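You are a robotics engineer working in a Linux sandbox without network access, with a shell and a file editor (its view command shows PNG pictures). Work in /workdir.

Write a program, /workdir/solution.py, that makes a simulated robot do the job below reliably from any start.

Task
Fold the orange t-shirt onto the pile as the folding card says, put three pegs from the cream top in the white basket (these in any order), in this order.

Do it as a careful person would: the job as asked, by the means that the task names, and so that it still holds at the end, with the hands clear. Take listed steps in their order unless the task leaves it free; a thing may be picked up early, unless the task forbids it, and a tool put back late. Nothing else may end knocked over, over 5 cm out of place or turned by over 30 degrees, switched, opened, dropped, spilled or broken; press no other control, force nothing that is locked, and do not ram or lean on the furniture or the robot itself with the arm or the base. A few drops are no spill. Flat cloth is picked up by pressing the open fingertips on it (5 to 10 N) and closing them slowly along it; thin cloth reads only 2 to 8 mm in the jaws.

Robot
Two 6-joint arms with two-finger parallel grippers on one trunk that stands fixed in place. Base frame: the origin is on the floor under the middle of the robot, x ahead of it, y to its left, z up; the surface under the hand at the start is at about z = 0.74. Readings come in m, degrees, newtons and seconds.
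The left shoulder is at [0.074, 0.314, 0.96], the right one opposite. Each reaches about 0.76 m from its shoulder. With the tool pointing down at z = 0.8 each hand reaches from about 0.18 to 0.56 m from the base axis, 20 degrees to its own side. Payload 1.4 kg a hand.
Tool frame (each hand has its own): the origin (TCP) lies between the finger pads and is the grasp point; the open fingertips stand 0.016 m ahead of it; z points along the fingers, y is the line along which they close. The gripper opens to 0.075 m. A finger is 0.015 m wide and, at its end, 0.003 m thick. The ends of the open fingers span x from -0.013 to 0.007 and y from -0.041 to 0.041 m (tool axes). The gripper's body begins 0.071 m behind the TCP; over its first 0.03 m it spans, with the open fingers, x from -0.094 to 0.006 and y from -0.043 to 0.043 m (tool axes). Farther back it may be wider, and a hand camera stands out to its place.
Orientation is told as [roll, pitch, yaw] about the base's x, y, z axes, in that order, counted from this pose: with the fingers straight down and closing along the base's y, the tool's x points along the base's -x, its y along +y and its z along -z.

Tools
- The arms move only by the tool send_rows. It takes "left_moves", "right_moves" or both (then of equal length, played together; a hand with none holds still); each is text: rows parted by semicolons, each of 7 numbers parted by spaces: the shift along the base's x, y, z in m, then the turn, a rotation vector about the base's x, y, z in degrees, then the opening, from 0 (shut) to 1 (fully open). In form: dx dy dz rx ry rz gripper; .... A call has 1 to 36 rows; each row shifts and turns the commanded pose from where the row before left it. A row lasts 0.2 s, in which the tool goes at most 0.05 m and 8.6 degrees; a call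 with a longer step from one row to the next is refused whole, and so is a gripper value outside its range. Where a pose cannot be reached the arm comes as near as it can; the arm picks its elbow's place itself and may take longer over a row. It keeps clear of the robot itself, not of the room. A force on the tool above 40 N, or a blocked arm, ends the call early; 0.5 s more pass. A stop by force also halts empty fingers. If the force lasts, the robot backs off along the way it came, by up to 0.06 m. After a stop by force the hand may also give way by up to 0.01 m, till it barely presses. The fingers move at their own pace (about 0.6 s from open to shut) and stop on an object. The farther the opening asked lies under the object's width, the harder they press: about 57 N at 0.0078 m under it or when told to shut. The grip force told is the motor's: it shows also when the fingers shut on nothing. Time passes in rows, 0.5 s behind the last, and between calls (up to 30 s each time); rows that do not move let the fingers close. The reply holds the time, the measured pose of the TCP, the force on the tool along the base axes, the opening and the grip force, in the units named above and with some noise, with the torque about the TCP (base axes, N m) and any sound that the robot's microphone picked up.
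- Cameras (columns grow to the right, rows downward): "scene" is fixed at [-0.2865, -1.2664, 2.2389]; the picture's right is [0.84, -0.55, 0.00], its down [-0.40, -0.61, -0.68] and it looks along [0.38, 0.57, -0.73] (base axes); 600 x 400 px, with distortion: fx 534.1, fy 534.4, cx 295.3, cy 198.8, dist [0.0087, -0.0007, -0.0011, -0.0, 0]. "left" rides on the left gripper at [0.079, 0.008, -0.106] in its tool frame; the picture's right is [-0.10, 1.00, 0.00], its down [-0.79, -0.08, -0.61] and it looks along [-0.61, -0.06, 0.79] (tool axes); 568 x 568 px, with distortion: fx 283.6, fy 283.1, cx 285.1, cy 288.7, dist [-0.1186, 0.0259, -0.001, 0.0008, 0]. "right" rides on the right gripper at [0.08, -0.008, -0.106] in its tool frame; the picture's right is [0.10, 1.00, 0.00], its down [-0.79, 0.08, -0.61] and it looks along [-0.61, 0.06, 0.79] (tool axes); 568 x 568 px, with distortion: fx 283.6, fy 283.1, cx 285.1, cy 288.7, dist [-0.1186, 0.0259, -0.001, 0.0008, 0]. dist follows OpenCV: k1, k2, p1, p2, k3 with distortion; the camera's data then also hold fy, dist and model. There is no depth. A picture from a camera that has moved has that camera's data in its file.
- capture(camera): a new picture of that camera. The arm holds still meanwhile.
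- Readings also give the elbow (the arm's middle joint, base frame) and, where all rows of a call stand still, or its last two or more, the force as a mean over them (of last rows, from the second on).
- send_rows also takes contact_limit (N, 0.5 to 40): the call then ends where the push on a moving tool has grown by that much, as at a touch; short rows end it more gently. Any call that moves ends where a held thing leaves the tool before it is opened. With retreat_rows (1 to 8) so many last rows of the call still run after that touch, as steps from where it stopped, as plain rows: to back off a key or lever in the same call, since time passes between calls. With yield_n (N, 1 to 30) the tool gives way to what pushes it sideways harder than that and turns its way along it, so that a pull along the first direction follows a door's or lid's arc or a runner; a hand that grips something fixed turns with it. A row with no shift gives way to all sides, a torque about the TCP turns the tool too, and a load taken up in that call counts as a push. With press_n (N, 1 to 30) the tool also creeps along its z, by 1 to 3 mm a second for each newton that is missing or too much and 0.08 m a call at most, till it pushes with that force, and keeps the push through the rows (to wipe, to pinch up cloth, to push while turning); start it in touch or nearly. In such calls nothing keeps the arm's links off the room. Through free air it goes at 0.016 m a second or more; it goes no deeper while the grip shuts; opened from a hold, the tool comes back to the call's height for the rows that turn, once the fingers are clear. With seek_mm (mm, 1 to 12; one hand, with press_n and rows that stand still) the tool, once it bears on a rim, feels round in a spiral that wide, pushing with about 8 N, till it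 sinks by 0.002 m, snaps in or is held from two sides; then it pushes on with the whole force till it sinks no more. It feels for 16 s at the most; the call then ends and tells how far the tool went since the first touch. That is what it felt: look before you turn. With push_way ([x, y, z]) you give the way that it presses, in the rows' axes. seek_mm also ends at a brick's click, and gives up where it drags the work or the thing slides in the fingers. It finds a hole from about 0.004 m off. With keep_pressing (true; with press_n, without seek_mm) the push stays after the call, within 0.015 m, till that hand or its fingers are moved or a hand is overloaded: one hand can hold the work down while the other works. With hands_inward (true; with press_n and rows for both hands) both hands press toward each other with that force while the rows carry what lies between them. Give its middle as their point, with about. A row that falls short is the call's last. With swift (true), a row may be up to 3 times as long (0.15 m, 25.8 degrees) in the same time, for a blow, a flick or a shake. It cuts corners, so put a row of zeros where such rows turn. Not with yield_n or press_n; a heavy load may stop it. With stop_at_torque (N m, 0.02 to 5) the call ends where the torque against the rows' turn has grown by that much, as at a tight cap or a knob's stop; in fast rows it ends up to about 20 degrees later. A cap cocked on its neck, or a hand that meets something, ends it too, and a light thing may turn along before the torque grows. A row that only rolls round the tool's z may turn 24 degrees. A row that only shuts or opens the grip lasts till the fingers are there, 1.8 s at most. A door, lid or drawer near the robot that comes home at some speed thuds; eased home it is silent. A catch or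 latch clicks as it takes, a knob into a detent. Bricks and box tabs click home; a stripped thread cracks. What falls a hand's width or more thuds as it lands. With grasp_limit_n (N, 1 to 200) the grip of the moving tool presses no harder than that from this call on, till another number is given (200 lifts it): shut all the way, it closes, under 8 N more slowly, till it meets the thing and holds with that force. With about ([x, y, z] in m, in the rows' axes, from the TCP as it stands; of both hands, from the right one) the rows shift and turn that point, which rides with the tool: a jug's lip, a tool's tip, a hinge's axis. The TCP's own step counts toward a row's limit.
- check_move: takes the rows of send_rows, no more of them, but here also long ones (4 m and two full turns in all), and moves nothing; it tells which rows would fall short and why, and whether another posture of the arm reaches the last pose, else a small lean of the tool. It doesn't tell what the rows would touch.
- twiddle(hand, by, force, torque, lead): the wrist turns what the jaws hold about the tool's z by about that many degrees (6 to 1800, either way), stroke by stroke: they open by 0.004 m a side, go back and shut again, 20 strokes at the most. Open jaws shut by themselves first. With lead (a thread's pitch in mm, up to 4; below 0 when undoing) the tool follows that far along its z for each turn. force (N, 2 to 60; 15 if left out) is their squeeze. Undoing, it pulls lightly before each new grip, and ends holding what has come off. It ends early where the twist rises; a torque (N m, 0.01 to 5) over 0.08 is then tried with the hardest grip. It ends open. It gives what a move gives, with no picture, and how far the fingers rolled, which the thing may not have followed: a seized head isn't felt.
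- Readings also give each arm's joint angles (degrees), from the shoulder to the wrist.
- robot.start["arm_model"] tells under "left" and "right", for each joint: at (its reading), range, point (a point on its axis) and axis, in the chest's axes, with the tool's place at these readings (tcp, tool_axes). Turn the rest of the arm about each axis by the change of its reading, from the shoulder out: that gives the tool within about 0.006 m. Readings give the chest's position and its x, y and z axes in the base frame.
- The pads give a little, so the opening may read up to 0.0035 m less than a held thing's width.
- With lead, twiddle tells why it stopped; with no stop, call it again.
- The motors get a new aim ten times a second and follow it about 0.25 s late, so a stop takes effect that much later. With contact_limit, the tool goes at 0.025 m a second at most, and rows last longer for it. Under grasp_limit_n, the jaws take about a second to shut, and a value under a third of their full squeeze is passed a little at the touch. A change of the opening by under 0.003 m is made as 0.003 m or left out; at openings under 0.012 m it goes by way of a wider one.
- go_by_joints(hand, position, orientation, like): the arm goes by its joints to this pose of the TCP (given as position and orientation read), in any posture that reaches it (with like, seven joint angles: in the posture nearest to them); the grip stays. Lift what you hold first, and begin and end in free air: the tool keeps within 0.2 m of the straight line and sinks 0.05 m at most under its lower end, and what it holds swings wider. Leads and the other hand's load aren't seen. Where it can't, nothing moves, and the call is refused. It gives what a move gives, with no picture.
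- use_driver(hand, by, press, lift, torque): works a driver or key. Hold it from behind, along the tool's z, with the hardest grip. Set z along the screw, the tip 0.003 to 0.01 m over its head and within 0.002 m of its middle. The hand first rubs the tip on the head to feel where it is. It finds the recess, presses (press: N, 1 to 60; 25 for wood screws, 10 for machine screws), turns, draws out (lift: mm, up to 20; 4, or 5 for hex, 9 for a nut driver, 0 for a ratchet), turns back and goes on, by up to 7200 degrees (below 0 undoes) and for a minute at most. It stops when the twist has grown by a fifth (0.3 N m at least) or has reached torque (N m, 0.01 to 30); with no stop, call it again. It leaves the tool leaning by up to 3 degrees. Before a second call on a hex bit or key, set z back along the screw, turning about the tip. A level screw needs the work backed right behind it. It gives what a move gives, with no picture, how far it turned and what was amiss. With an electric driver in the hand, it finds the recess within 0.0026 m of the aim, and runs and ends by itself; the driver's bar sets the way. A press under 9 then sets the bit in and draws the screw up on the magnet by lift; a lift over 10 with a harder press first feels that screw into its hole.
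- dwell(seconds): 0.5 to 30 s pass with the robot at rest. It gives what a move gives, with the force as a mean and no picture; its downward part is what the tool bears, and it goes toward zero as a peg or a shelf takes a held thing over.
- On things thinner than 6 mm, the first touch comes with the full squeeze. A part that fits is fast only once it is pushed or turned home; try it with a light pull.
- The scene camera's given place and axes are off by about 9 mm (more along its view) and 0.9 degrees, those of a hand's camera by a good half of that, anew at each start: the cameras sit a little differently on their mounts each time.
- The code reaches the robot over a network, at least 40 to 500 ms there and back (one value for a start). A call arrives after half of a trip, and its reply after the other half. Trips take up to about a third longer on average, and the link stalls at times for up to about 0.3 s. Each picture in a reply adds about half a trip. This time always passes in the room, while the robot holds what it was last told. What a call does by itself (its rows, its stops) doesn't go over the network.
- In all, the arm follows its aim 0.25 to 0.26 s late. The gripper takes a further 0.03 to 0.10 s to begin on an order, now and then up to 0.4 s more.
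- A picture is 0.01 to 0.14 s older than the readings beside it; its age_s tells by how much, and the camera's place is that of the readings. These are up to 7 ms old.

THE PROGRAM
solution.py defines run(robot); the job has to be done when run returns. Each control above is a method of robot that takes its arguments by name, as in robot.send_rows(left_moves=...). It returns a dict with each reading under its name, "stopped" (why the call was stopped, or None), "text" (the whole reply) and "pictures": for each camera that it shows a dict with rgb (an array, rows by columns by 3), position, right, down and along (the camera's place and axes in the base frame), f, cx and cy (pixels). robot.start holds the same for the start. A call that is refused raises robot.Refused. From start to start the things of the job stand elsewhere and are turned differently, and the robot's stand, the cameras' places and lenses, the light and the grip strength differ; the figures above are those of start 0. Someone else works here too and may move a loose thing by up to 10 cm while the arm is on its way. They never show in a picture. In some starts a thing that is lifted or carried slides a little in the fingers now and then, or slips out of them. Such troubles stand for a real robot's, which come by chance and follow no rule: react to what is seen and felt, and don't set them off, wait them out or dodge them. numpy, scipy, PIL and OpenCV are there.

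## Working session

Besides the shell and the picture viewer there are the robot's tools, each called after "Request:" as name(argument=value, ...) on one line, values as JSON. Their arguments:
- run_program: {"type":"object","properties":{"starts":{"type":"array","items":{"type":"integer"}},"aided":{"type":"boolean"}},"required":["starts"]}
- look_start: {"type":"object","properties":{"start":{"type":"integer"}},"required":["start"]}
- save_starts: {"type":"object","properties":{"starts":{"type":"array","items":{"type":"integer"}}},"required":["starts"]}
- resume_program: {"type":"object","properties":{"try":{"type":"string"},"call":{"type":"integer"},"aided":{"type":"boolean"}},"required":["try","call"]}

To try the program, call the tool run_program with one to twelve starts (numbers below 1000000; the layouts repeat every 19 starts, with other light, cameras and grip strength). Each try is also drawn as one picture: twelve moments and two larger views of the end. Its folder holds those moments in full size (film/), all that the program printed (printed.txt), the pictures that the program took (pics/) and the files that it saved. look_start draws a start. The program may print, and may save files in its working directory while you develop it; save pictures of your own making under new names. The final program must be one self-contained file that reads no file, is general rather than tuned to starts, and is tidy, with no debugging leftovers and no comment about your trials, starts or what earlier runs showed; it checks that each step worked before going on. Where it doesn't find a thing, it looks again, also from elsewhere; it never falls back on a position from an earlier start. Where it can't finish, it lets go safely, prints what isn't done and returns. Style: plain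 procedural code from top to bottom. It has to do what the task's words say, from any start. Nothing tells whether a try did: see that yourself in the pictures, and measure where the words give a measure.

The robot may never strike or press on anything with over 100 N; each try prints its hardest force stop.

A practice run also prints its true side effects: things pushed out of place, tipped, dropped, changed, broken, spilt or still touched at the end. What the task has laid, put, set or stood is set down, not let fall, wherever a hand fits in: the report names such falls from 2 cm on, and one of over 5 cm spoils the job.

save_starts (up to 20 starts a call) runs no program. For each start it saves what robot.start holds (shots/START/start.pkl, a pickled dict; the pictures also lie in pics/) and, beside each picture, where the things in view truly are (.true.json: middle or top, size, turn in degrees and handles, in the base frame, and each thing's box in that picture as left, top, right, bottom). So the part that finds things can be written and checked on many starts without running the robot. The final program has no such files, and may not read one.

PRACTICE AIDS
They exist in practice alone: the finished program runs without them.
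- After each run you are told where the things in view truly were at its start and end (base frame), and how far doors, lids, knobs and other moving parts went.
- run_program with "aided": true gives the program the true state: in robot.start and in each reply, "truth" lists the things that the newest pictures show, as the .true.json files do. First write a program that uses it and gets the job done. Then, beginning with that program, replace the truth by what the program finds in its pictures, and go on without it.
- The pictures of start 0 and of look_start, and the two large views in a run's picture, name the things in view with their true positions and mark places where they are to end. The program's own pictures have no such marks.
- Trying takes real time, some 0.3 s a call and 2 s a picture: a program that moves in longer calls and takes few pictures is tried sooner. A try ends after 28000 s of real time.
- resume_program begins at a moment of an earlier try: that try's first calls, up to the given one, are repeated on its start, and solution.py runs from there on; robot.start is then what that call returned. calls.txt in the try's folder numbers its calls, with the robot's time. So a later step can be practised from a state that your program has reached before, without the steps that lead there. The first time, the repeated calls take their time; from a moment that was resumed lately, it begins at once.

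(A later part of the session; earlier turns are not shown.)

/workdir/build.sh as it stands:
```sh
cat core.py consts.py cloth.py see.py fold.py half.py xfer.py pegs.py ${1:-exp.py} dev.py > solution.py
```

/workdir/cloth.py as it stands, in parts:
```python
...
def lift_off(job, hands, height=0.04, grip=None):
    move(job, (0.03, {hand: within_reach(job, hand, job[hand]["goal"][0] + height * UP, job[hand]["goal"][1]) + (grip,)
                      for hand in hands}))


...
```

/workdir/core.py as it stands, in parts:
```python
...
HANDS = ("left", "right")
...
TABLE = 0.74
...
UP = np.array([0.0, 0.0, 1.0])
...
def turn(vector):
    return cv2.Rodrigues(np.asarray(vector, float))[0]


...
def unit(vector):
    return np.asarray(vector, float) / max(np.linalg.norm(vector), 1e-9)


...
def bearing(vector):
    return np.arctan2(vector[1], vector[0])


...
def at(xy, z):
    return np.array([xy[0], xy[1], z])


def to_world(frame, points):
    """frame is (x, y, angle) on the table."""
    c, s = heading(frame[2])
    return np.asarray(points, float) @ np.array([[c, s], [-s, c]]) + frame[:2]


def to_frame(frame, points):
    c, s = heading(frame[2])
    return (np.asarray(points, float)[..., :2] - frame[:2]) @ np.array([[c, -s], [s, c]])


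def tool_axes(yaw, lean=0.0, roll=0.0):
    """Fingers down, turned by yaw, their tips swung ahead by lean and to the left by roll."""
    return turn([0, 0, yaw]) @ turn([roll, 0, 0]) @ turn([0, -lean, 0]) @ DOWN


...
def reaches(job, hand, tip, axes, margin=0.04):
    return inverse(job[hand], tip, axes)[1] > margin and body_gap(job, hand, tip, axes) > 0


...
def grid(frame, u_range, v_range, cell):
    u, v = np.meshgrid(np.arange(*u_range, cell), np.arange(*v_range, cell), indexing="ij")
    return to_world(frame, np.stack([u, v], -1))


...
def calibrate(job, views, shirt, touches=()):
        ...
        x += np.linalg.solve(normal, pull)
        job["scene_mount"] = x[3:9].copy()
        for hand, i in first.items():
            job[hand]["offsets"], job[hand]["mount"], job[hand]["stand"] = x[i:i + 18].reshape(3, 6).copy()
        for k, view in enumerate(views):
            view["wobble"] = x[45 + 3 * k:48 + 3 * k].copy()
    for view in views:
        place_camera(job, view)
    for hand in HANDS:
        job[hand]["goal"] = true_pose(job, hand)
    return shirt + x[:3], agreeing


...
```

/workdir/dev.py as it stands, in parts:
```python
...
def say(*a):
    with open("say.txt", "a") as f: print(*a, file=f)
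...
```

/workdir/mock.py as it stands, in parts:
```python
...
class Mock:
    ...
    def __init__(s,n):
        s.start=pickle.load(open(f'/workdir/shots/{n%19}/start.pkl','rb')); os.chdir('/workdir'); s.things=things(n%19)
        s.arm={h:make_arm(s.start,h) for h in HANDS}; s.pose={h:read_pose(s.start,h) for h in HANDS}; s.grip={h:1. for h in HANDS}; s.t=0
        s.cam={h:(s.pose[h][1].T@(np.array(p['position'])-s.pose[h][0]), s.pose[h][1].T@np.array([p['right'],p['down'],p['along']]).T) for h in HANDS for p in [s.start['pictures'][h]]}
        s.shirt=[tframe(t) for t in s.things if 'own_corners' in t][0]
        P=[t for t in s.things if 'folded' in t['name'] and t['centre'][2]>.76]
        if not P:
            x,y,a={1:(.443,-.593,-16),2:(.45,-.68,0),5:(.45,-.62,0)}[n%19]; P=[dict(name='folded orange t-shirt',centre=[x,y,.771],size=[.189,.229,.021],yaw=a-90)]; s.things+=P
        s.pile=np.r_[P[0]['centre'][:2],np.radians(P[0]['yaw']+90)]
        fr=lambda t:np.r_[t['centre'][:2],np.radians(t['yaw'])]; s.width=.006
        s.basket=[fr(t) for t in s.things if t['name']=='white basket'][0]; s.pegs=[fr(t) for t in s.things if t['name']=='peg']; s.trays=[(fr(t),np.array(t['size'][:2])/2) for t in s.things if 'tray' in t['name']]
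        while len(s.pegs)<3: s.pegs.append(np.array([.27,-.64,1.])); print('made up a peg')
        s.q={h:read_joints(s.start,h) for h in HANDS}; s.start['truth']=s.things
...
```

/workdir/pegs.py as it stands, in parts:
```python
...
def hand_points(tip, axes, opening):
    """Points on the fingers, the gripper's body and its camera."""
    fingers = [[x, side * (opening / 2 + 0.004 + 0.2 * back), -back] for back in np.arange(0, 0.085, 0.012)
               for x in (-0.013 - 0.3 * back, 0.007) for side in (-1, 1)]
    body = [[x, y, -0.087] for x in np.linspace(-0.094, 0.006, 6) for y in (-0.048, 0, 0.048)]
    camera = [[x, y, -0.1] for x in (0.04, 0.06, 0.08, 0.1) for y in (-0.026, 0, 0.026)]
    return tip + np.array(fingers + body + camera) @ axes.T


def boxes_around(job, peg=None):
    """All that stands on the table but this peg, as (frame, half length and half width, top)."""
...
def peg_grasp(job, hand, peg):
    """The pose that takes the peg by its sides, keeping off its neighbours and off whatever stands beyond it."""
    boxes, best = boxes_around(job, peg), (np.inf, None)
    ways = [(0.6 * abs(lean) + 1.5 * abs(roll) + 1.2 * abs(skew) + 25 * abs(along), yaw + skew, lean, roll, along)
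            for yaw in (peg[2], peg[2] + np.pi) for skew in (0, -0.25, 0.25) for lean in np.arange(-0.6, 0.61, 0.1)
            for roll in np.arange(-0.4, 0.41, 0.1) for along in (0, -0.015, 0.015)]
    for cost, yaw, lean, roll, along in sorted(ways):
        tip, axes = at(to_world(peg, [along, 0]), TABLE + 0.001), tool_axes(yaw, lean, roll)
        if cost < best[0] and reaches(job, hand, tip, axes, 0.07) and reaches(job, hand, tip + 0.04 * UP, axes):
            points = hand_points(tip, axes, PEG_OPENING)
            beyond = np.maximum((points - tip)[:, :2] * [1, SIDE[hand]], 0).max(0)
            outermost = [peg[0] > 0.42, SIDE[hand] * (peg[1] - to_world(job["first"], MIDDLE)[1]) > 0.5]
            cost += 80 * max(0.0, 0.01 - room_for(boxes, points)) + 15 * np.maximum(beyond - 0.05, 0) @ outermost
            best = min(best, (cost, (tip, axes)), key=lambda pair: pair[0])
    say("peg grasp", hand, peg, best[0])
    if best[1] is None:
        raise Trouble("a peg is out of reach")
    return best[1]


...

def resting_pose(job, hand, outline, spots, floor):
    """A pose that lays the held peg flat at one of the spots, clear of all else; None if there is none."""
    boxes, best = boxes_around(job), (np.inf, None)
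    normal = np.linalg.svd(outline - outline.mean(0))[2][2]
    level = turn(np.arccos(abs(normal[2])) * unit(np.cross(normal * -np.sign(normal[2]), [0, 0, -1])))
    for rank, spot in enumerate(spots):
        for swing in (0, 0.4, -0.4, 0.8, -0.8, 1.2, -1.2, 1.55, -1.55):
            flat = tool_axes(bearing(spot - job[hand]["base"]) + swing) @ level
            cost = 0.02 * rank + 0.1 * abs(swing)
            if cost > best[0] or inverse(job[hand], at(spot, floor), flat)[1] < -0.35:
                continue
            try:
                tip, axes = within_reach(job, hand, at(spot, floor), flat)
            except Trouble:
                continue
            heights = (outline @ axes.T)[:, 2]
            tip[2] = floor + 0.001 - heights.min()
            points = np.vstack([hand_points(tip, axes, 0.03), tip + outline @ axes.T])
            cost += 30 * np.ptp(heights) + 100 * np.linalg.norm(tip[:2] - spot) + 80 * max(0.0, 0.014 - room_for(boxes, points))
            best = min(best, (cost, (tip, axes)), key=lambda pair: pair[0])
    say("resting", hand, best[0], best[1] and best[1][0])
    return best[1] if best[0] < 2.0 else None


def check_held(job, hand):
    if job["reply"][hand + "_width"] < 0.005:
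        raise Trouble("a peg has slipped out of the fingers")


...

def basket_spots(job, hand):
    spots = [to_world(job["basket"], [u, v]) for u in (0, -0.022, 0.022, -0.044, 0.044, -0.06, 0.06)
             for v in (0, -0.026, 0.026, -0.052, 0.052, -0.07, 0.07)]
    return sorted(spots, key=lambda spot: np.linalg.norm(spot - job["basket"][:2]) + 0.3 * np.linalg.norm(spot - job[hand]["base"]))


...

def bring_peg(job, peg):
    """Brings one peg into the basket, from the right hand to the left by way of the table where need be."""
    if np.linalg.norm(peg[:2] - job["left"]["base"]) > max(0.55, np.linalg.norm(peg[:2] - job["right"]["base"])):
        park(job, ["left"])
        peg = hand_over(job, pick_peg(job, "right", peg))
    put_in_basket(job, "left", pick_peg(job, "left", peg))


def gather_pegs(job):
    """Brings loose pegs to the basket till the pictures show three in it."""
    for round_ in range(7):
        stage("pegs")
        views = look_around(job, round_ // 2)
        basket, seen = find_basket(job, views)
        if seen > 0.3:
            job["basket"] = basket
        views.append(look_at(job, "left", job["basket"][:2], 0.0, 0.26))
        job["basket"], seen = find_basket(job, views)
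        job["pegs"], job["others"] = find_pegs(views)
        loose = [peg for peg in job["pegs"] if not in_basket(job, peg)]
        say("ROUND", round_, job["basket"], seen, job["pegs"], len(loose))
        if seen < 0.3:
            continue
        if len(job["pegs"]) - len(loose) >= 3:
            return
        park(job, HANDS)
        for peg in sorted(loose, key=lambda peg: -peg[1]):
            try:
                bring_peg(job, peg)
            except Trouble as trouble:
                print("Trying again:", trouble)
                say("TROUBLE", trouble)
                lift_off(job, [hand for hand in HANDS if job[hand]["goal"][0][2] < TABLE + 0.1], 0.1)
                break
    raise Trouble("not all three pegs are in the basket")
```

```bash
cd /workdir && python3 - <<'E'
s=open('mock.py').read()
s=s.replace("""        fr=lambda t:""","""        if not any(t['name']=='white basket' for t in s.things):
            x,y,a={1:(.684,.414,77),2:(.717,.04,-107),5:(.76,.244,2),9:(.714,.191,-161),10:(.737,.261,-5),12:(.774,.462,83)}[n%19]; s.things+=[dict(name='white basket',centre=[x,y,.765],size=[.195,.215,.05],yaw=a)]
        fr=lambda t:""")
open('mock.py','w').write(s)
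E
(G='far flap place|folding place|lining up|resting|peg grasp' python3 mock.py 1 2 3 4 5 6 7 8 9 > /tmp/m1.txt 2>&1 &  G='far flap place|folding place|lining up|resting|peg grasp' python3 mock.py 10 11 12 13 14 15 16 17 18 > /tmp/m2.txt 2>&1; wait); cat /tmp/m1.txt /tmp/m2.txt | uniq | cut -c1-200 | sed -E 's/([0-9]\.[0-9]{3})[0-9]+/\1/g'
```

```text
far flap place 0.072 [-0.139  0.12  ] 89.999
folding place 0.277 [ 0.246  0.076 -0.15  ] [0.150 0.12  ]
lining up 0.235 [ 0.440  0.018 -0.079] [ 70.816 -39.691   70.747] bend 0.199 distance 0.590
peg grasp left [0.449  0.437  0.523] 0.446
resting left 0.143 [0.653 0.398 0.745 ]
peg grasp left [0.571  0.237  1.832] 0.014
resting left 1.184 [0.668 0.462 0.752]
peg grasp right [ 0.259  -0.539  -1.832] 2.331e-16
resting right 8.749e-16 [0.3    0.     0.740]
peg grasp left [0.3   0.    0.902] 2.331e-16
resting left 1.597 [0.638 0.447 0.756]
far flap place 0.386 [-0.092  0.12 ] 103.750
folding place 0.32 [ 0.236  -0.162  0.    ] [0.094 0.    ]
lining up 0.033 [ 0.338 -0.16  -0.   ] [-22.2      2.441  -0.    ] bend 0.0 distance 0.519
peg grasp left [0.444  0.275  0.750] 0.480
resting left 0.921 [0.698 0.068 0.755]
peg grasp left [ 0.324   0.097  -2.373] 2.331e-16
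resting left 2.127 [0.667 0.055 0.749]
TROUBLE the basket is out of reach
ValueError: max() iterable argument is empty
far flap place 0.0 [-0.142  0.    ] 270.0
folding place 0.120 [ 0.236  0.028 -0.   ] [0.142 0.   ]
lining up 0.319 [0.211  0.029 0.074] [-149.150    1.120   74.532] bend -0.100 distance 0.439
peg grasp left [ 0.411   0.652  -0.645] 0.335
resting left 0.127 [0.445  0.425  0.746]
peg grasp left [0.255  0.39   2.932] 0.060
resting left 0.300 [0.390 0.438 0.746]
peg grasp right [ 0.536  -0.614   0.942] 1.081
resting right 1.040e-16 [0.3   0.    0.733]
peg grasp left [ 0.3     0.     -2.241] 2.331e-16
resting left 0.457 [0.477 0.385 0.743]
far flap place 0.0 [-0.143  0.    ] 90.0
folding place 0.380 [ 0.246  0.073 -0.15  ] [0.150 0.04  ]
lining up 0.173 [ 0.309   0.055 -0.1   ] [-60.731   0.069  50.    ] bend -0.100 distance 0.439
peg grasp left [ 0.406   0.571  -0.715] 0.300
resting left 1.627 [0.642 0.396 0.751]
peg grasp left [0.339 0.445 1.117] 2.331e-16
resting left 1.075 [0.691 0.412 0.749]
peg grasp right [ 0.517  -0.586   1.919] 1.801
resting right 1.561e-16 [0.3    0.     0.737]
peg grasp left [ 0.3     0.     -2.215] 2.331e-16
resting left 1.276 [0.609 0.351 0.745]
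far flap place 0.0 [-0.141  0.    ] 270.0
folding place 0.236 [ 0.236  -0.054  0.    ] [0.142 0.16 ]
lining up 0.039 [ 0.338 -0.04  -0.   ] [-22.2     14.608  -0.    ] bend 0.0 distance 0.579
peg grasp left [0.431  0.439  2.827] 0.604
resting left 1.203 [0.737 0.269 0.759]
peg grasp left [0.44   0.153  0.994] 0.251
resting left 4.155 [0.680 0.243 0.752 ]
TROUBLE the basket is out of reach
ValueError: max() iterable argument is empty
far flap place 0.0 [-0.168  0.    ] 270.0
folding place 0.460 [ 0.278 -0.135  0.3   ] [ 0.150 -0.    ]
lining up 0.408 [ 0.395 -0.069  0.150] [  -1.392    28.606  -149.065] bend 0.499 distance 0.350
peg grasp left [0.395  0.499  0.296] 0.335
resting left 0.040 [0.516 0.340 0.743]
peg grasp left [0.309 0.382 0.384] 2.331e-16
resting left 0.197 [0.52   0.289 0.745]
peg grasp right [ 0.285  -0.509   1.396] 0.447
resting right 1.200e-15 [0.326 0.     0.741]
peg grasp left [ 0.326  0.     -2.286] 2.331e-16
resting left 0.888 [0.596 0.325  0.744]
far flap place 0.0 [-0.192  0.   ] 270.0
folding place 0.969 [ 0.288 -0.230  0.15  ] [ 0.145 -0.04 ]
lining up 0.092 [ 0.371  -0.179   0.174] [-39.913  32.614   24.532] bend 0.0 distance 0.429
peg grasp left [ 0.348   0.297  -3.036] 2.331e-16
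resting left 0.100 [0.521 0.213 0.745]
peg grasp left [0.34   0.18   0.872] 2.331e-16
resting left 0.368 [0.532 0.171  0.747]
peg grasp right [ 0.373  -0.571   1.989] 0.215
resting right 1.912e-15 [0.349 0.     0.739]
peg grasp left [ 0.349  0.     -2.323] 2.331e-16
resting left 0.809 [0.602 0.212 0.744]
far flap place 0.0 [-0.142  0.   ] 270.0
folding place 0.12 [ 0.236   0.027 -0.    ] [0.142 0.   ]
lining up 0.373 [0.210 0.042 0.044] [-149.283   14.664   44.346] bend -0.200 distance 0.419
peg grasp left [ 0.415   0.588  -0.698] 0.422
resting left 2.543e-15 [0.421  0.401  0.743]
peg grasp left [0.249 0.39  2.618] 0.060
resting left 0.331 [0.424 0.357 0.746 ]
peg grasp right [ 0.446  -0.617  -2.356] 1.108
resting right 1.040e-16 [0.3    0.     0.734]
peg grasp left [ 0.3     0.     -2.237] 2.331e-16
resting left 0.475 [0.392  0.443 0.743]
far flap place 0.0 [-0.140  0.    ] 270.0
folding place 0.296 [ 0.236  -0.098  0.    ] [0.142 0.16 ]
lining up 0.054 [ 0.367 -0.088 -0.087] [  7.161  10.384 -87.266] bend 0.0 distance 0.549
peg grasp left [ 0.361   0.283  -2.251] 0.300
resting left 1.773 [0.663 0.201 0.752]
peg grasp left [0.325  0.187  0.244] 2.331e-16
resting left 1.485 [0.705 0.215 0.750]
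peg grasp right [ 0.268 -0.806 -0.576] 0.888
resting right 1.066e-15 [0.3    0.     0.738]
peg grasp left [0.3   0.    1.143] 2.331e-16
resting left 1.716 [0.693 0.183 0.748]
start 1 t 251.6 cpu 20 {'near.body': 12, 'far.arms': 4, 'far.table': 9, 'turned.arms': -36, 'packet.arms': -29, 'staged.arms': -13, 'pegs.white ba': 10}
Trying again: the basket is out of reach
^^^^^^^^^^^^^^^^^^^^^
                            np.linalg.norm(turn_vector(then[hand][1] @ now[hand][1].T)) / 0.125) for hand in hands))
                            ^^^^^^^^^^^^^^^^^^^^^^^^^^^^^^^^^^^^^^^^^^^^^^^^^^^^^^^^^^^^^^^^^^^^^^^^^^^^^^^^^^^^^^^
ValueError: max() iterable argument is empty

start 2 t 184.2 cpu 26 {'far.arms': -7, 'turned.arms': -35, 'packet.arms': -26, 'staged.arms': -19, 'pegs.table': 1}
start 3 t 250.5 cpu 18 {'far.arms': -3, 'turned.arms': -37, 'packet.arms': -28, 'staged.arms': -23, 'pegs.white ba': 7}
start 4 t 245.5 cpu 27 {'far.arms': 3, 'turned.arms': -36, 'packet.arms': -27, 'staged.arms': -22, 'pegs.table': 4, 'pegs.white ba': 0}
Trying again: the basket is out of reach
^^^^^^^^^^^^^^^^^^^^^
                            np.linalg.norm(turn_vector(then[hand][1] @ now[hand][1].T)) / 0.125) for hand in hands))
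                            ^^^^^^^^^^^^^^^^^^^^^^^^^^^^^^^^^^^^^^^^^^^^^^^^^^^^^^^^^^^^^^^^^^^^^^^^^^^^^^^^^^^^^^^
ValueError: max() iterable argument is empty

start 5 t 186.9 cpu 16 {'near.body': 11, 'far.arms': -8, 'turned.arms': -37, 'packet.arms': -29, 'staged.arms': -23, 'pegs.table': 3}
start 6 t 250.0 cpu 17 {'far.table': 6, 'turned.arms': -34, 'packet.arms': -29, 'staged.arms': -22}
start 7 t 249.2 cpu 18 {'far.table': -4, 'turned.arms': -34, 'turned.table': 10, 'packet.arms': -20, 'staged.arms': -10}
start 8 t 237.9 cpu 14 {'far.arms': -3, 'turned.arms': -37, 'packet.arms': -28, 'staged.arms': -23}
n
    _run(Spy(robot))
    ~~~~^^^^^^^^^^^^
  File "/workdir/solution.py", line 1484, in run
    gather_pegs(job)
    ~~~~~~~~~~~^^^^^
  File "/workdir/solution.py", line 1434, in gather_pegs
    raise Trouble("not all three pegs are in the basket")
sol.Trouble: not all three pegs are in the basket

start 9 t 301.1 cpu 23 {'slid.body': 10, 'far.arms': 2, 'far.table': 11, 'turned.arms': -36, 'packet.arms': -32, 'staged.arms': -25, 'pegs.table': 1, 'pegs.white ba': 4}
far flap place 0.252 [-0.180  0.12  ] 90.000
folding place 0.805 [ 0.247 -0.084 -0.15  ] [0.145 0.   ]
lining up 0.432 [ 0.276 -0.087 -0.146] [-93.799  15.478    3.785] bend -0.600 distance 0.579
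peg grasp left [0.364  0.388  0.488] 0.446
resting left 0.649 [0.715 0.262 0.751]
peg grasp left [0.338  0.171  2.024] 2.331e-16
resting left 1.744 [0.710 0.211 0.750]
peg grasp right [ 0.279  -0.692   1.518] 2.331e-16
resting right 3.135e-15 [0.309 0.     0.738]
peg grasp left [ 0.309  0.     -2.249] 2.331e-16
resting left 1.943 [0.719 0.314 0.748]
far flap place 0.0 [-0.168  0.    ] 90.0
folding place 0.464 [ 0.278  0.153 -0.3   ] [0.150 0.04  ]
lining up 0.125 [ 0.433  0.078 -0.192 ] [ 36.522 -38.051 108.013] bend 0.0 distance 0.37
peg grasp left [ 0.447   0.621  -1.431] 0.361
resting left 0.020 [0.488  0.452 0.744]
peg grasp left [ 0.279   0.522  -0.994] 2.331e-16
resting left 0.239 [0.514 0.409  0.744]
peg grasp right [ 0.529 -0.557 -3.002] 0.361
resting right 3.903e-16 [0.326 0.     0.738]
peg grasp left [ 0.326  0.     -2.296] 2.331e-16
resting left 0.838 [0.566  0.453 0.743]
far flap place 0.060 [-0.178  0.1   ] 90.000
folding place 0.670 [ 0.254  0.105 -0.15  ] [0.145 0.12 ]
lining up 0.102 [ 0.404  0.063 -0.034] [ 26.703 -23.179 115.093] bend 0.0 distance 0.609
peg grasp left [0.37   0.468  3.036] 2.331e-16
resting left 2.301 [0.699 0.426 0.749]
TROUBLE the basket is out of reach
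ValueError: max() iterable argument is empty
far flap place 0.067 [-0.142  0.06  ] 90.000
folding place 0.164 [ 0.236  -0.050  0.    ] [0.142 0.04 ]
lining up 0.068 [ 0.387 -0.051 -0.052] [ 27.598  -1.068  -52.359] bend 0.0 distance 0.489
peg grasp left [ 0.58   0.479 -0.925] 1.069
resting left 2.341e-16 [0.479  0.278  0.737]
peg grasp left [0.236  0.353  1.675] 2.331e-16
resting left 0.419 [0.489 0.328 0.745]
peg grasp right [ 0.292  -0.524  -1.047] 0.162
resting right 8.391e-16 [0.3    0.     0.741]
peg grasp left [0.3    0.     0.906] 2.331e-16
resting left 0.533 [0.437  0.240 0.743]
far flap place 0.501 [-0.129  0.06  ] 110.626
folding place 0.870 [ 0.283 -0.096 -0.15  ] [0.076 0.    ]
lining up 0.239 [ 0.397 -0.114 -0.055] [-9.329  0.144 94.346] bend -0.299 distance 0.519
peg grasp left [ 0.375   0.275  -2.775] 2.331e-16
resting left 0.140 [0.539 0.254 0.744]
peg grasp left [ 0.361  0.157 -1.501] 2.331e-16
resting left 0.458 [0.606 0.261 0.745]
peg grasp right [ 0.351  -0.554   1.204] 2.331e-16
resting right 4.091e-15 [0.345 0.     0.739]
peg grasp left [ 0.345  0.     -2.316] 2.331e-16
resting left 0.901 [0.542 0.305 0.743]
far flap place 0.0 [-0.141  0.   ] 270.0
folding place 0.236 [ 0.236  -0.055  0.    ] [0.142 0.16 ]
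lining up 0.195 [ 0.296  -0.052 -0.025] [-64.174   3.167  -25.467] bend -0.200 distance 0.599
peg grasp left [0.346  0.393  2.338] 0.484
resting left 4.098e-16 [0.447  0.218  0.746]
peg grasp left [ 0.266   0.106  -0.645] 2.331e-16
resting left 0.434 [0.442 0.261 0.745]
peg grasp right [ 0.243  -0.619   2.146] 0.120
resting right 2.254e-15 [0.3    0.     0.741]
peg grasp left [ 0.3     0.     -2.234] 2.331e-16
resting left 0.448 [0.425 0.171 0.744]
far flap place 0.0 [-0.167  0.    ] 270.0
folding place 0.431 [ 0.278 -0.183  0.3   ] [ 0.150 -0.    ]
lining up 0.445 [ 0.406 -0.124  0.216 ] [  9.572  22.685 -83.972] bend 0.599 distance 0.340
peg grasp left [ 0.42    0.519  -0.034] 2.331e-16
resting left 2.700e-14 [0.48   0.338  0.743]
peg grasp left [ 0.647   0.315  -1.832] 1.018
resting left 0.862 [0.425 0.296 0.733]
peg grasp right [ 0.275  -0.62    0.104] 2.331e-16
resting right 1.208e-14 [0.326 0.     0.739 ]
peg grasp left [ 0.326  0.     -2.284] 2.331e-16
resting left 0.497 [0.456 0.383 0.743]
far flap place 0.106 [-0.186  0.06  ] 89.999
folding place 0.710 [ 0.247  0.023 -0.15  ] [0.145 0.08 ]
lining up 0.348 [ 0.436 -0.012   0.055] [ 66.369 -17.261 205.653] bend 0.299 distance 0.490
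peg grasp left [0.469  0.472  0.034] 0.299
resting left 0.060 [0.468 0.271 0.743]
peg grasp left [ 0.315   0.261  -1.274] 2.331e-16
resting left 0.300 [0.456 0.221 0.744]
peg grasp right [ 0.29   -0.518   2.478] 0.120
resting right 3.857e-15 [0.308 0.     0.741]
peg grasp left [ 0.308  0.     -2.259] 2.331e-16
resting left 0.342 [0.531 0.244 0.743]
far flap place 0.0 [-0.143  0.    ] 270.0
folding place 0.167 [ 0.236  -0.037  0.    ] [0.142 0.08 ]
lining up 0.055 [ 0.331 -0.028   0.017] [-28.781   9.393  17.453] bend 0.0 distance 0.549
peg grasp left [0.423 0.54  0.925] 0.466
resting left 0.060 [0.434 0.325 0.743]
peg grasp left [0.237  0.428  2.356] 0.421
resting left 0.530 [0.462 0.387 0.749]
peg grasp right [ 0.235  -0.567   2.932] 2.803
resting right 0.060 [ 0.3    -0.03    0.743]
peg grasp left [ 0.3    -0.03   -2.535] 2.331e-16
resting left 0.575 [0.477 0.297 0.743]
start 10 t 263.6 cpu 19 {'turned.arms': -37, 'packet.arms': -28, 'staged.arms': -23}
start 11 t 249.4 cpu 20 {'far.table': 3, 'turned.arms': -34, 'packet.arms': -27, 'staged.arms': -14, 'patted.folding ': 10, 'pegs.white ba': -1}
Trying again: the basket is out of reach
^^^^^^^^^^^^^^^^^^^^^
                            np.linalg.norm(turn_vector(then[hand][1] @ now[hand][1].T)) / 0.125) for hand in hands))
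                            ^^^^^^^^^^^^^^^^^^^^^^^^^^^^^^^^^^^^^^^^^^^^^^^^^^^^^^^^^^^^^^^^^^^^^^^^^^^^^^^^^^^^^^^
ValueError: max() iterable argument is empty

start 12 t 173.8 cpu 13 {'far.arms': 9, 'far.table': 2, 'turned.arms': -35, 'packet.arms': -31, 'staged.arms': -20}
start 13 t 249.2 cpu 22 {'far.arms': -3, 'turned.arms': -37, 'packet.arms': -33, 'staged.arms': -24, 'pegs.white ba': 11}
start 14 t 255.8 cpu 17 {'slid.white ba': 3, 'far.arms': -3, 'turned.arms': -37, 'packet.arms': -22, 'staged.arms': -11}
start 15 t 244.1 cpu 19 {'far.arms': -8, 'turned.arms': -36, 'packet.arms': -27, 'packet.white ba': 8, 'staged.arms': -22}
start 16 t 251.8 cpu 19 {'far.table': 2, 'turned.arms': -33, 'packet.arms': -29, 'staged.arms': -17}
start 17 t 244.8 cpu 15 {'slid.white ba': 8, 'far.arms': 10, 'far.white ba': 12, 'turned.arms': -36, 'packet.arms': -30, 'packet.white ba': 8, 'staged.arms': -17}
start 18 t 245.5 cpu 19 {'far.arms': -7, 'turned.arms': -37, 'packet.arms': -27, 'staged.arms': -22, 'pegs.folded o': 7}
```

```bash
cd /workdir && python3 - <<'E'
s=open('pegs.py').read()
old=s[s.index("def resting_pose"):s.index("def check_held")]
new='''def resting_pose(job, hand, outline, spots, floor):
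    """The pose that lets the held peg down most gently at one of the spots, with the hand clear of all else."""
    boxes, best = boxes_around(job), (np.inf, None)
    normal = np.linalg.svd(outline - outline.mean(0))[2][2]
    level = turn(np.arccos(abs(normal[2])) * unit(np.cross(normal * -np.sign(normal[2]), [0, 0, -1])))
    for rank, spot in enumerate(spots):
        for swing in (0, 0.4, -0.4, 0.8, -0.8, 1.2, -1.2, 1.55, -1.55):
            cost, yaw = 0.004 * rank + 0.05 * abs(swing), bearing(spot - job[hand]["base"]) + swing
            outward = at(unit(spot - job[hand]["base"]), 0)
            leaned = (turn(lean * np.cross(outward, UP)) @ tool_axes(yaw) @ level for lean in np.arange(0, 0.91, 0.05))
            axes = next((axes for axes in leaned if cost < best[0] and reaches(job, hand, at(spot, floor), axes, 0.07)), None)
            if axes is None:
                continue
            peg = at(spot, 0) + outline @ axes.T
            points = np.vstack([hand_points(at(spot, 0), axes, 0.03), peg])
            z = max([floor + 0.001 - peg[:, 2].min(), TABLE - np.min(points[:, 2] * 0.85)]
                    + [top + 0.003 - np.min(points[np.all(np.abs(to_frame(frame, points)) < half + 0.013, axis=1), 2], initial=1)
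                       for frame, half, top in boxes])
            drop = z + peg[:, 2].mean() - floor
            if drop < 0.04:
                best = min(best, (cost + 30 * drop, (at(spot, z), axes), drop), key=lambda pair: pair[0])
    say("resting", hand, best[0], best[1] and (best[1][0], "drop", round(best[2] * 1000), "lean", round(np.degrees(np.arccos(-best[1][1][2, 2]))), "yaw", round(np.degrees(bearing(best[1][1][:, 1])) - 90)))
    return best[1]


'''
s=s.replace(old,new)
s=s.replace("""                lift_off(job, [hand for hand in HANDS if job[hand]["goal"][0][2] < TABLE + 0.1], 0.1)
""","""                for hand in HANDS:
                    lift_off(job, [hand], max(0.0, TABLE + 0.1 - job[hand]["goal"][0][2]))
""")
open('pegs.py','w').write(s)
E
sh build.sh; (PEGS=1 G='resting' python3 mock.py 1 2 4 5 0 > /tmp/m1.txt 2>&1 &  PEGS=1 G='resting' python3 mock.py 9 10 12 14 16 > /tmp/m2.txt 2>&1; wait); cat /tmp/m1.txt /tmp/m2.txt | uniq | cut -c1-200 | sed -E 's/([0-9]\.[0-9]{3})[0-9]+/\1/g' | grep -v right
```

```text
resting left 0.042 (array([0.653, 0.398, 0.744]), 'drop', 1, 'lean', 31, 'yaw', 9)
resting left 0.577 (array([0.739, 0.423, 0.754]), 'drop', 12, 'lean', 47, 'yaw', -261)
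resting left 0.620 (array([0.663, 0.441, 0.761]), 'drop', 19, 'lean', 33, 'yaw', -28)
resting left 0.353 (array([0.692, 0.047, 0.756 ]), 'drop', 12, 'lean', 49, 'yaw', -21)
resting left 0.795 (array([0.680, 0.097, 0.767]), 'drop', 24, 'lean', 41, 'yaw', -19)
resting left 0.892 (array([0.685, 0.026, 0.771]), 'drop', 28, 'lean', 49, 'yaw', -7)
resting left 0.663 (array([0.642, 0.396, 0.766 ]), 'drop', 20, 'lean', 40, 'yaw', -53)
resting left 0.330 (array([0.706, 0.382, 0.749]), 'drop', 6, 'lean', 35, 'yaw', -81)
resting left 0.527 (array([0.630, 0.346, 0.758 ]), 'drop', 15, 'lean', 24, 'yaw', 25)
resting left 0.462 (array([0.737, 0.269, 0.759]), 'drop', 15, 'lean', 49, 'yaw', -3)
resting left inf None
TROUBLE the basket is out of reach
resting left inf None
TROUBLE the basket is out of reach
resting left inf None
TROUBLE the basket is out of reach
resting left inf None
TROUBLE the basket is out of reach
resting left inf None
TROUBLE the basket is out of reach
resting left inf None
TROUBLE the basket is out of reach
resting left inf None
TROUBLE the basket is out of reach
resting left 0.034 (array([0.398, 0.296, 0.745]), 'drop', 1, 'lean', 31, 'yaw', -1)
resting left 0.082 (array([0.420, 0.250, 0.744]), 'drop', 1, 'lean', 26, 'yaw', -8)
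resting left 0.141 (array([0.453, 0.335, 0.744]), 'drop', 2, 'lean', 1, 'yaw', 5)
start 1 t 117.7 cpu 13 {'pegs.white ba': -17}
start 2 t 114.2 cpu 14 {'pegs.table': -1}
start 4 t 120.4 cpu 19 {'pegs.white ba': -1}
Trying again: the basket is out of reach
n
    _run(Spy(robot))
    ~~~~^^^^^^^^^^^^
  File "/workdir/solution.py", line 1486, in run
    gather_pegs(job)
    ~~~~~~~~~~~^^^^^
  File "/workdir/solution.py", line 1436, in gather_pegs
    raise Trouble("not all three pegs are in the basket")
sol.Trouble: not all three pegs are in the basket

start 5 t 206.2 cpu 42 {'pegs.table': 3}
start 0 t 110.2 cpu 9 {}
resting left 1.101 (array([0.663, 0.201, 0.78  ]), 'drop', 34, 'lean', 43, 'yaw', 51)
resting left 0.368 (array([0.714 , 0.191 , 0.753]), 'drop', 10, 'lean', 36, 'yaw', 79)
resting left 0.783 (array([0.676, 0.233 , 0.766]), 'drop', 24, 'lean', 33, 'yaw', -25)
resting left 0.248 (array([0.715, 0.262, 0.752]), 'drop', 8, 'lean', 43, 'yaw', -3)
resting left 0.735 (array([0.710, 0.211, 0.765]), 'drop', 21, 'lean', 41, 'yaw', 30)
resting left 0.809 (array([0.719, 0.314, 0.766]), 'drop', 24, 'lean', 42, 'yaw', -36)
resting left 0.969 (array([0.719, 0.446, 0.773]), 'drop', 30, 'lean', 48, 'yaw', -3)
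resting left 0.936 (array([0.745, 0.443, 0.774]), 'drop', 31, 'lean', 58, 'yaw', 13)
resting left 1.056 (array([0.717 , 0.424, 0.776]), 'drop', 33, 'lean', 49, 'yaw', 10)
resting left 0.066 (array([0.526, 0.236, 0.744]), 'drop', 1, 'lean', 1, 'yaw', -8)
resting left 0.090 (array([0.529, 0.287, 0.744]), 'drop', 1, 'lean', 1, 'yaw', 21)
resting left 0.195 (array([0.606, 0.261, 0.744]), 'drop', 2, 'lean', 10, 'yaw', 85)
resting left 0.030 (array([0.48  , 0.338 , 0.743]), 'drop', 1, 'lean', 1, 'yaw', 5)
resting left 0.465 (array([0.503, 0.292, 0.745 ]), 'drop', 13, 'lean', 18, 'yaw', -2)
resting left 0.180 (array([0.456, 0.383, 0.745]), 'drop', 3, 'lean', 1, 'yaw', -11)
n
    _run(Spy(robot))
    ~~~~^^^^^^^^^^^^
  File "/workdir/solution.py", line 1486, in run
    gather_pegs(job)
    ~~~~~~~~~~~^^^^^
  File "/workdir/solution.py", line 1436, in gather_pegs
    raise Trouble("not all three pegs are in the basket")
sol.Trouble: not all three pegs are in the basket

start 9 t 165.9 cpu 17 {'pegs.white ba': 1}
start 10 t 119.0 cpu 19 {}
n
    _run(Spy(robot))
    ~~~~^^^^^^^^^^^^
  File "/workdir/solution.py", line 1486, in run
    gather_pegs(job)
    ~~~~~~~~~~~^^^^^
  File "/workdir/solution.py", line 1436, in gather_pegs
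    raise Trouble("not all three pegs are in the basket")
sol.Trouble: not all three pegs are in the basket

start 12 t 163.8 cpu 24 {'pegs.table': -4}
start 14 t 124.5 cpu 13 {}
start 16 t 123.9 cpu 11 {}
```

```bash
cd /workdir && python3 - <<'E'
s=open('pegs.py').read()
old=s[s.index("def resting_pose"):s.index("def check_held")]
new='''def leaning_to(job, hand, tip, axes):
    """The axes leaned away from the arm's base just enough to reach this place; None if that is not enough."""
    across = np.cross(at(unit(tip[:2] - job[hand]["base"]), 0), UP)
    leaned = (turn(lean * across) @ axes for lean in np.arange(0, 0.91, 0.05))
    return next((axes for axes in leaned if reaches(job, hand, tip, axes, 0.07)), None)


def resting_pose(job, hand, outline, spots, floor):
    """The pose that lets the held peg down most gently at one of the spots, with the hand clear of all else."""
    boxes, best = boxes_around(job), (np.inf, None)
    normal = np.linalg.svd(outline - outline.mean(0))[2][2]
    level = turn(np.arccos(abs(normal[2])) * unit(np.cross(normal * -np.sign(normal[2]), [0, 0, -1])))
    for rank, spot in enumerate(spots):
        for swing in (0, 0.4, -0.4, 0.8, -0.8, 1.2, -1.2, 1.55, -1.55):
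            cost, yaw = 0.004 * rank + 0.05 * abs(swing), bearing(spot - job[hand]["base"]) + swing
            axes = leaning_to(job, hand, at(spot, floor), tool_axes(yaw) @ level) if cost < best[0] else None
            if axes is None:
                continue
            peg, fingers = at(spot, 0) + outline @ axes.T, hand_points(at(spot, 0), axes, 0.03)
            points = np.vstack([fingers, peg * [1, 1, 0]])
            z = max([floor + 0.001 - peg[:, 2].mean(), TABLE - fingers[:, 2].min()]
                    + [top + 0.003 - np.min(points[np.all(np.abs(to_frame(frame, points)) < half + 0.013, axis=1), 2], initial=1)
                       for frame, half, top in boxes])
            drop = z + peg[:, 2].mean() - floor
            if drop < 0.035:
                best = min(best, (cost + 30 * drop + 8 * np.ptp(peg[:, 2]), (at(spot, z), axes), drop, np.ptp(peg[:, 2])), key=lambda pair: pair[0])
    say("resting", hand, best[0], best[1] and (best[1][0], "drop", round(best[2] * 1000), "tilt", round(best[3] * 1000), "lean", round(np.degrees(np.arccos(-best[1][1][2, 2]))), "yaw", round(np.degrees(bearing(best[1][1][:, 1])) - 90)))
    return best[1]


'''
s=s.replace(old,new)
s=s.replace('''    boxes, best = boxes_around(job, peg), (np.inf, None)
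    ways = [(0.6 * abs(lean) + 1.5''','''    boxes, best = boxes_around(job, peg), (np.inf, None)
    far = np.linalg.norm(job["basket"][:2] - job["left"]["base"])
    later_lean = np.clip(4 * (far - 0.52), 0, 0.7) if hand == "left" else 0.0
    ways = [(0.6 * abs(lean - later_lean) + 1.5''')
s=s.replace("for lean in np.arange(-0.6, 0.61, 0.1)","for lean in np.arange(-0.6, 0.71, 0.1)")
s=s.replace('''def basket_spots(job, hand):
    spots = [to_world(job["basket"], [u, v]) for u in (0, -0.022, 0.022, -0.044, 0.044, -0.06, 0.06)
             for v in (0, -0.026, 0.026, -0.052, 0.052, -0.07, 0.07)]
''','''def basket_spots(job, hand):
    spots = grid(job["basket"], (-0.06, 0.061), (-0.072, 0.073), 0.012).reshape(-1, 2)
''')
s=s.replace("0.004 * rank + 0.05","0.0015 * rank + 0.05")
open('pegs.py','w').write(s)
E
sh build.sh; (PEGS=1 G='resting' python3 mock.py 1 2 4 5 0 > /tmp/m1.txt 2>&1 &  PEGS=1 G='resting' python3 mock.py 9 10 12 14 16 > /tmp/m2.txt 2>&1; wait); cat /tmp/m1.txt /tmp/m2.txt | uniq | cut -c1-200 | sed -E 's/([0-9]\.[0-9]{3})[0-9]+/\1/g' | grep -v right
```

```text
resting left 0.060 (array([0.660, 0.419, 0.744]), 'drop', 1, 'tilt', 0, 'lean', 37, 'yaw', -12)
resting left 0.694 (array([0.659, 0.468, 0.747]), 'drop', 10, 'tilt', 35, 'lean', 35, 'yaw', 16)
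resting left 0.303 (array([0.638, 0.375, 0.751]), 'drop', 6, 'tilt', 3, 'lean', 30, 'yaw', -38)
resting left 0.354 (array([0.694 , 0.047 , 0.752]), 'drop', 8, 'tilt', 14, 'lean', 49, 'yaw', -21)
resting left 0.416 (array([0.68  , 0.001, 0.754]), 'drop', 7, 'tilt', 14, 'lean', 51, 'yaw', -26)
resting left 0.590 (array([0.708, 0.092, 0.758]), 'drop', 13, 'tilt', 15, 'lean', 50, 'yaw', 4)
TROUBLE a place is out of the arm's reach
resting left 0.544 (array([0.736 , 0.243, 0.758]), 'drop', 14, 'tilt', 14, 'lean', 49, 'yaw', -5)
resting left 0.515 (array([0.734, 0.291, 0.758]), 'drop', 12, 'tilt', 11, 'lean', 48, 'yaw', -1)
resting left 0.616 (array([0.723, 0.266, 0.764]), 'drop', 17, 'tilt', 7, 'lean', 45, 'yaw', -3)
resting left 0.040 (array([0.400, 0.296, 0.745]), 'drop', 1, 'tilt', 0, 'lean', 37, 'yaw', -1)
resting left 0.126 (array([0.395, 0.248, 0.744]), 'drop', 1, 'tilt', 0, 'lean', 26, 'yaw', -32)
resting left 0.231 (array([0.472, 0.301, 0.744]), 'drop', 2, 'tilt', 0, 'lean', 1, 'yaw', -46)
start 1 t 118.5 cpu 17 {}
start 2 t 116.0 cpu 28 {'pegs.table': -6}
Trying again: a place is out of the arm's reach
n
    _run(Spy(robot))
    ~~~~^^^^^^^^^^^^
  File "/workdir/solution.py", line 1492, in run
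    gather_pegs(job)
    ~~~~~~~~~~~^^^^^
  File "/workdir/solution.py", line 1442, in gather_pegs
    raise Trouble("not all three pegs are in the basket")
sol.Trouble: not all three pegs are in the basket

start 4 t 196.7 cpu 13 {}
start 5 t 127.7 cpu 25 {'pegs.table': 2}
start 0 t 111.6 cpu 11 {}
resting left 0.129 (array([0.683, 0.205, 0.746]), 'drop', 1, 'tilt', 7, 'lean', 38, 'yaw', 15)
resting left 0.328 (array([0.699, 0.160, 0.748]), 'drop', 3, 'tilt', 22, 'lean', 42, 'yaw', 10)
resting left 0.555 (array([0.668, 0.213, 0.762]), 'drop', 17, 'tilt', 0, 'lean', 33, 'yaw', -9)
resting left 0.098 (array([0.713, 0.263, 0.745]), 'drop', 1, 'tilt', 7, 'lean', 43, 'yaw', -3)
resting left 0.237 (array([0.708, 0.215, 0.746]), 'drop', 1, 'tilt', 14, 'lean', 44, 'yaw', -8)
resting left 0.200 (array([0.717, 0.310, 0.746]), 'drop', 1, 'tilt', 11, 'lean', 42, 'yaw', 1)
resting left 0.935 (array([0.733, 0.430, 0.769]), 'drop', 25, 'tilt', 18, 'lean', 52, 'yaw', 10)
resting left 0.935 (array([0.735, 0.442, 0.767]), 'drop', 24, 'tilt', 22, 'lean', 54, 'yaw', -9)
resting left 0.877 (array([0.735, 0.442, 0.768]), 'drop', 22, 'tilt', 22, 'lean', 55, 'yaw', -10)
resting left 0.063 (array([0.529, 0.258, 0.744]), 'drop', 1, 'tilt', 0, 'lean', 1, 'yaw', -5)
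resting left 0.154 (array([0.546, 0.304, 0.744]), 'drop', 1, 'tilt', 4, 'lean', 3, 'yaw', 23)
resting left 0.197 (array([0.606, 0.264, 0.743]), 'drop', 1, 'tilt', 3, 'lean', 10, 'yaw', 85)
resting left 0.030 (array([0.48  , 0.338 , 0.743]), 'drop', 1, 'tilt', 0, 'lean', 1, 'yaw', 5)
resting left 0.477 (array([0.465, 0.290, 0.745]), 'drop', 13, 'tilt', 0, 'lean', 18, 'yaw', -3)
resting left 0.219 (array([0.433, 0.376, 0.745]), 'drop', 3, 'tilt', 0, 'lean', 1, 'yaw', 57)
n
    _run(Spy(robot))
    ~~~~^^^^^^^^^^^^
  File "/workdir/solution.py", line 1492, in run
    gather_pegs(job)
    ~~~~~~~~~~~^^^^^
  File "/workdir/solution.py", line 1442, in gather_pegs
    raise Trouble("not all three pegs are in the basket")
sol.Trouble: not all three pegs are in the basket

start 9 t 165.0 cpu 24 {'pegs.table': 10}
start 10 t 122.4 cpu 19 {'pegs.table': 4}
n
    _run(Spy(robot))
    ~~~~^^^^^^^^^^^^
  File "/workdir/solution.py", line 1492, in run
    gather_pegs(job)
    ~~~~~~~~~~~^^^^^
  File "/workdir/solution.py", line 1442, in gather_pegs
    raise Trouble("not all three pegs are in the basket")
sol.Trouble: not all three pegs are in the basket

start 12 t 166.0 cpu 25 {'pegs.table': -3}
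start 14 t 124.5 cpu 11 {}
start 16 t 124.9 cpu 11 {}
```

```bash
cd /workdir && python3 - <<'E'
s=open('pegs.py').read()
s=s.replace("for x in (0.04, 0.06, 0.08, 0.1) for y in (-0.026, 0, 0.026)]","for x in (0.04, 0.06, 0.08, 0.104) for y in (-0.026, 0, 0.026)]")
s=s.replace('''    """Brings loose pegs to the basket till the pictures show three in it."""
''','''    """Brings pegs to the basket till three are in it and the pictures show no loose one."""
    laid = 0
''')
s=s.replace('''        if len(job["pegs"]) - len(loose) >= 3:
''','''        if not loose and max(laid, len(job["pegs"])) >= 3:
''')
s=s.replace('''                bring_peg(job, peg)
            except Trouble as trouble:
                print("Trying again:", trouble)
                say("TROUBLE", trouble)
''','''                bring_peg(job, peg)
                laid += 1
            except Trouble as trouble:
                print("Trying again:", trouble)
                say("TROUBLE", trouble, traceback.format_exc()[-900:])
''')
open('pegs.py','w').write(s)
E
sh build.sh; PEGS=1 G='resting' python3 mock.py 4 >/dev/null; grep -A22 -m1 TROUBLE /tmp/mock_start4/say.txt; grep "peg grasp" /tmp/mock_start4/say.txt | head -3
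```

```text
TROUBLE a place is out of the arm's reach ft", peg))
                               ~~~~~~~~^^^^^^^^^^^^^^^^^^
  File "/workdir/solution.py", line 1576, in pick_peg
    m.last = int(np.argmin([np.linalg.norm((p - peg)[:2]) for p in m.pegs])); m.width = 0.012; return _pick(job, hand, peg)
                                                                                                      ~~~~~^^^^^^^^^^^^^^^^
  File "/workdir/solution.py", line 1306, in pick_peg
    move(job, (0.025, {hand: over(job, hand, tip, axes, 0.04) + (0.0,)}), (FAST, {hand: over(job, hand, tip, axes, 0.11) + (0.0,)}))
                             ~~~~^^^^^^^^^^^^^^^^^^^^^^^^^^^^
  File "/workdir/solution.py", line 1277, in over
    return within_reach(job, hand, at(tip, TABLE + height), axes, 0.8)
  File "/workdir/solution.py", line 502, in within_reach
    raise Trouble("a place is out of the arm's reach")
sol.Trouble: a place is out of the arm's reach

  #41 send_rows [] t=41.2 wall=3 stop=None | l [np.float64(0.4145), np.float64(0.5691), np.float64(0.846)] F[0, 0, 0] w0.012 50
  #42 send_rows [] t=41.9 wall=3 stop=None | r [np.float64(0.2871), np.float64(-0.3137), np.float64(0.9845)] F[0, 0, 0] w0.075 50
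  #43 send_rows [] t=49.0 wall=3 stop=None | l [np.float64(0.2919), np.float64(0.379), np.float64(1.0062)] F[0, 0, 0] w0.075 50 | r [np.float64(0.2966), np.float64(-0.3741), np.float64(1.003)] F[0, 0, 0] w0.075 50
  #46 send_rows [] t=51.3 wall=4 stop=None | l [np.float64(0.4429), np.float64(0.4642), np.float64(0.9671)] F[0, 0, 0] w0.075 50 | r [np.float64(0.4429), np.float64(-0.4561), np.float64(0.9665)] F[0, 0, 0] w0.075 50
  #49 send_rows [] t=53.0 wall=4 stop=None | l [np.float64(0.6005), np.float64(0.3898), np.float64(0.8817)] F[0, 0, 0] w0.075 50
ROUND 1 [ 0.664   0.392  -0.2269] 1.0 [array([ 0.406 ,  0.571 , -0.7156]), array([0.339, 0.445, 1.117]), array([ 0.517 , -0.586 ,  1.9199])] 3
  #51 send_rows [] t=55.5 wall=4 stop=None | l [np.float64(0.2812), np.float64(0.324), np.float64(0.9865)] F[0, 0, 0] w0.075 50 | r [np.float64(0.2871), np.float64(-0.3137), np.float64(0.9844)] F[0, 0, 0] w0.075 50
peg grasp left [ 0.406   0.571  -0.7156] 0.21559444793793786
  #52 send_rows [] t=62.2 wall=4 stop=None | l [np.float64(0.4124), np.float64(0.5682), np.float64(0.8435)] F[0, 0, 0] w0.042 50
peg grasp left [ 0.406   0.571  -0.7156] 0.21559444793793786
peg grasp left [ 0.406   0.571  -0.7156] 0.21559444793793786
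peg grasp left [ 0.406   0.571  -0.7156] 0.21559444793793786
```

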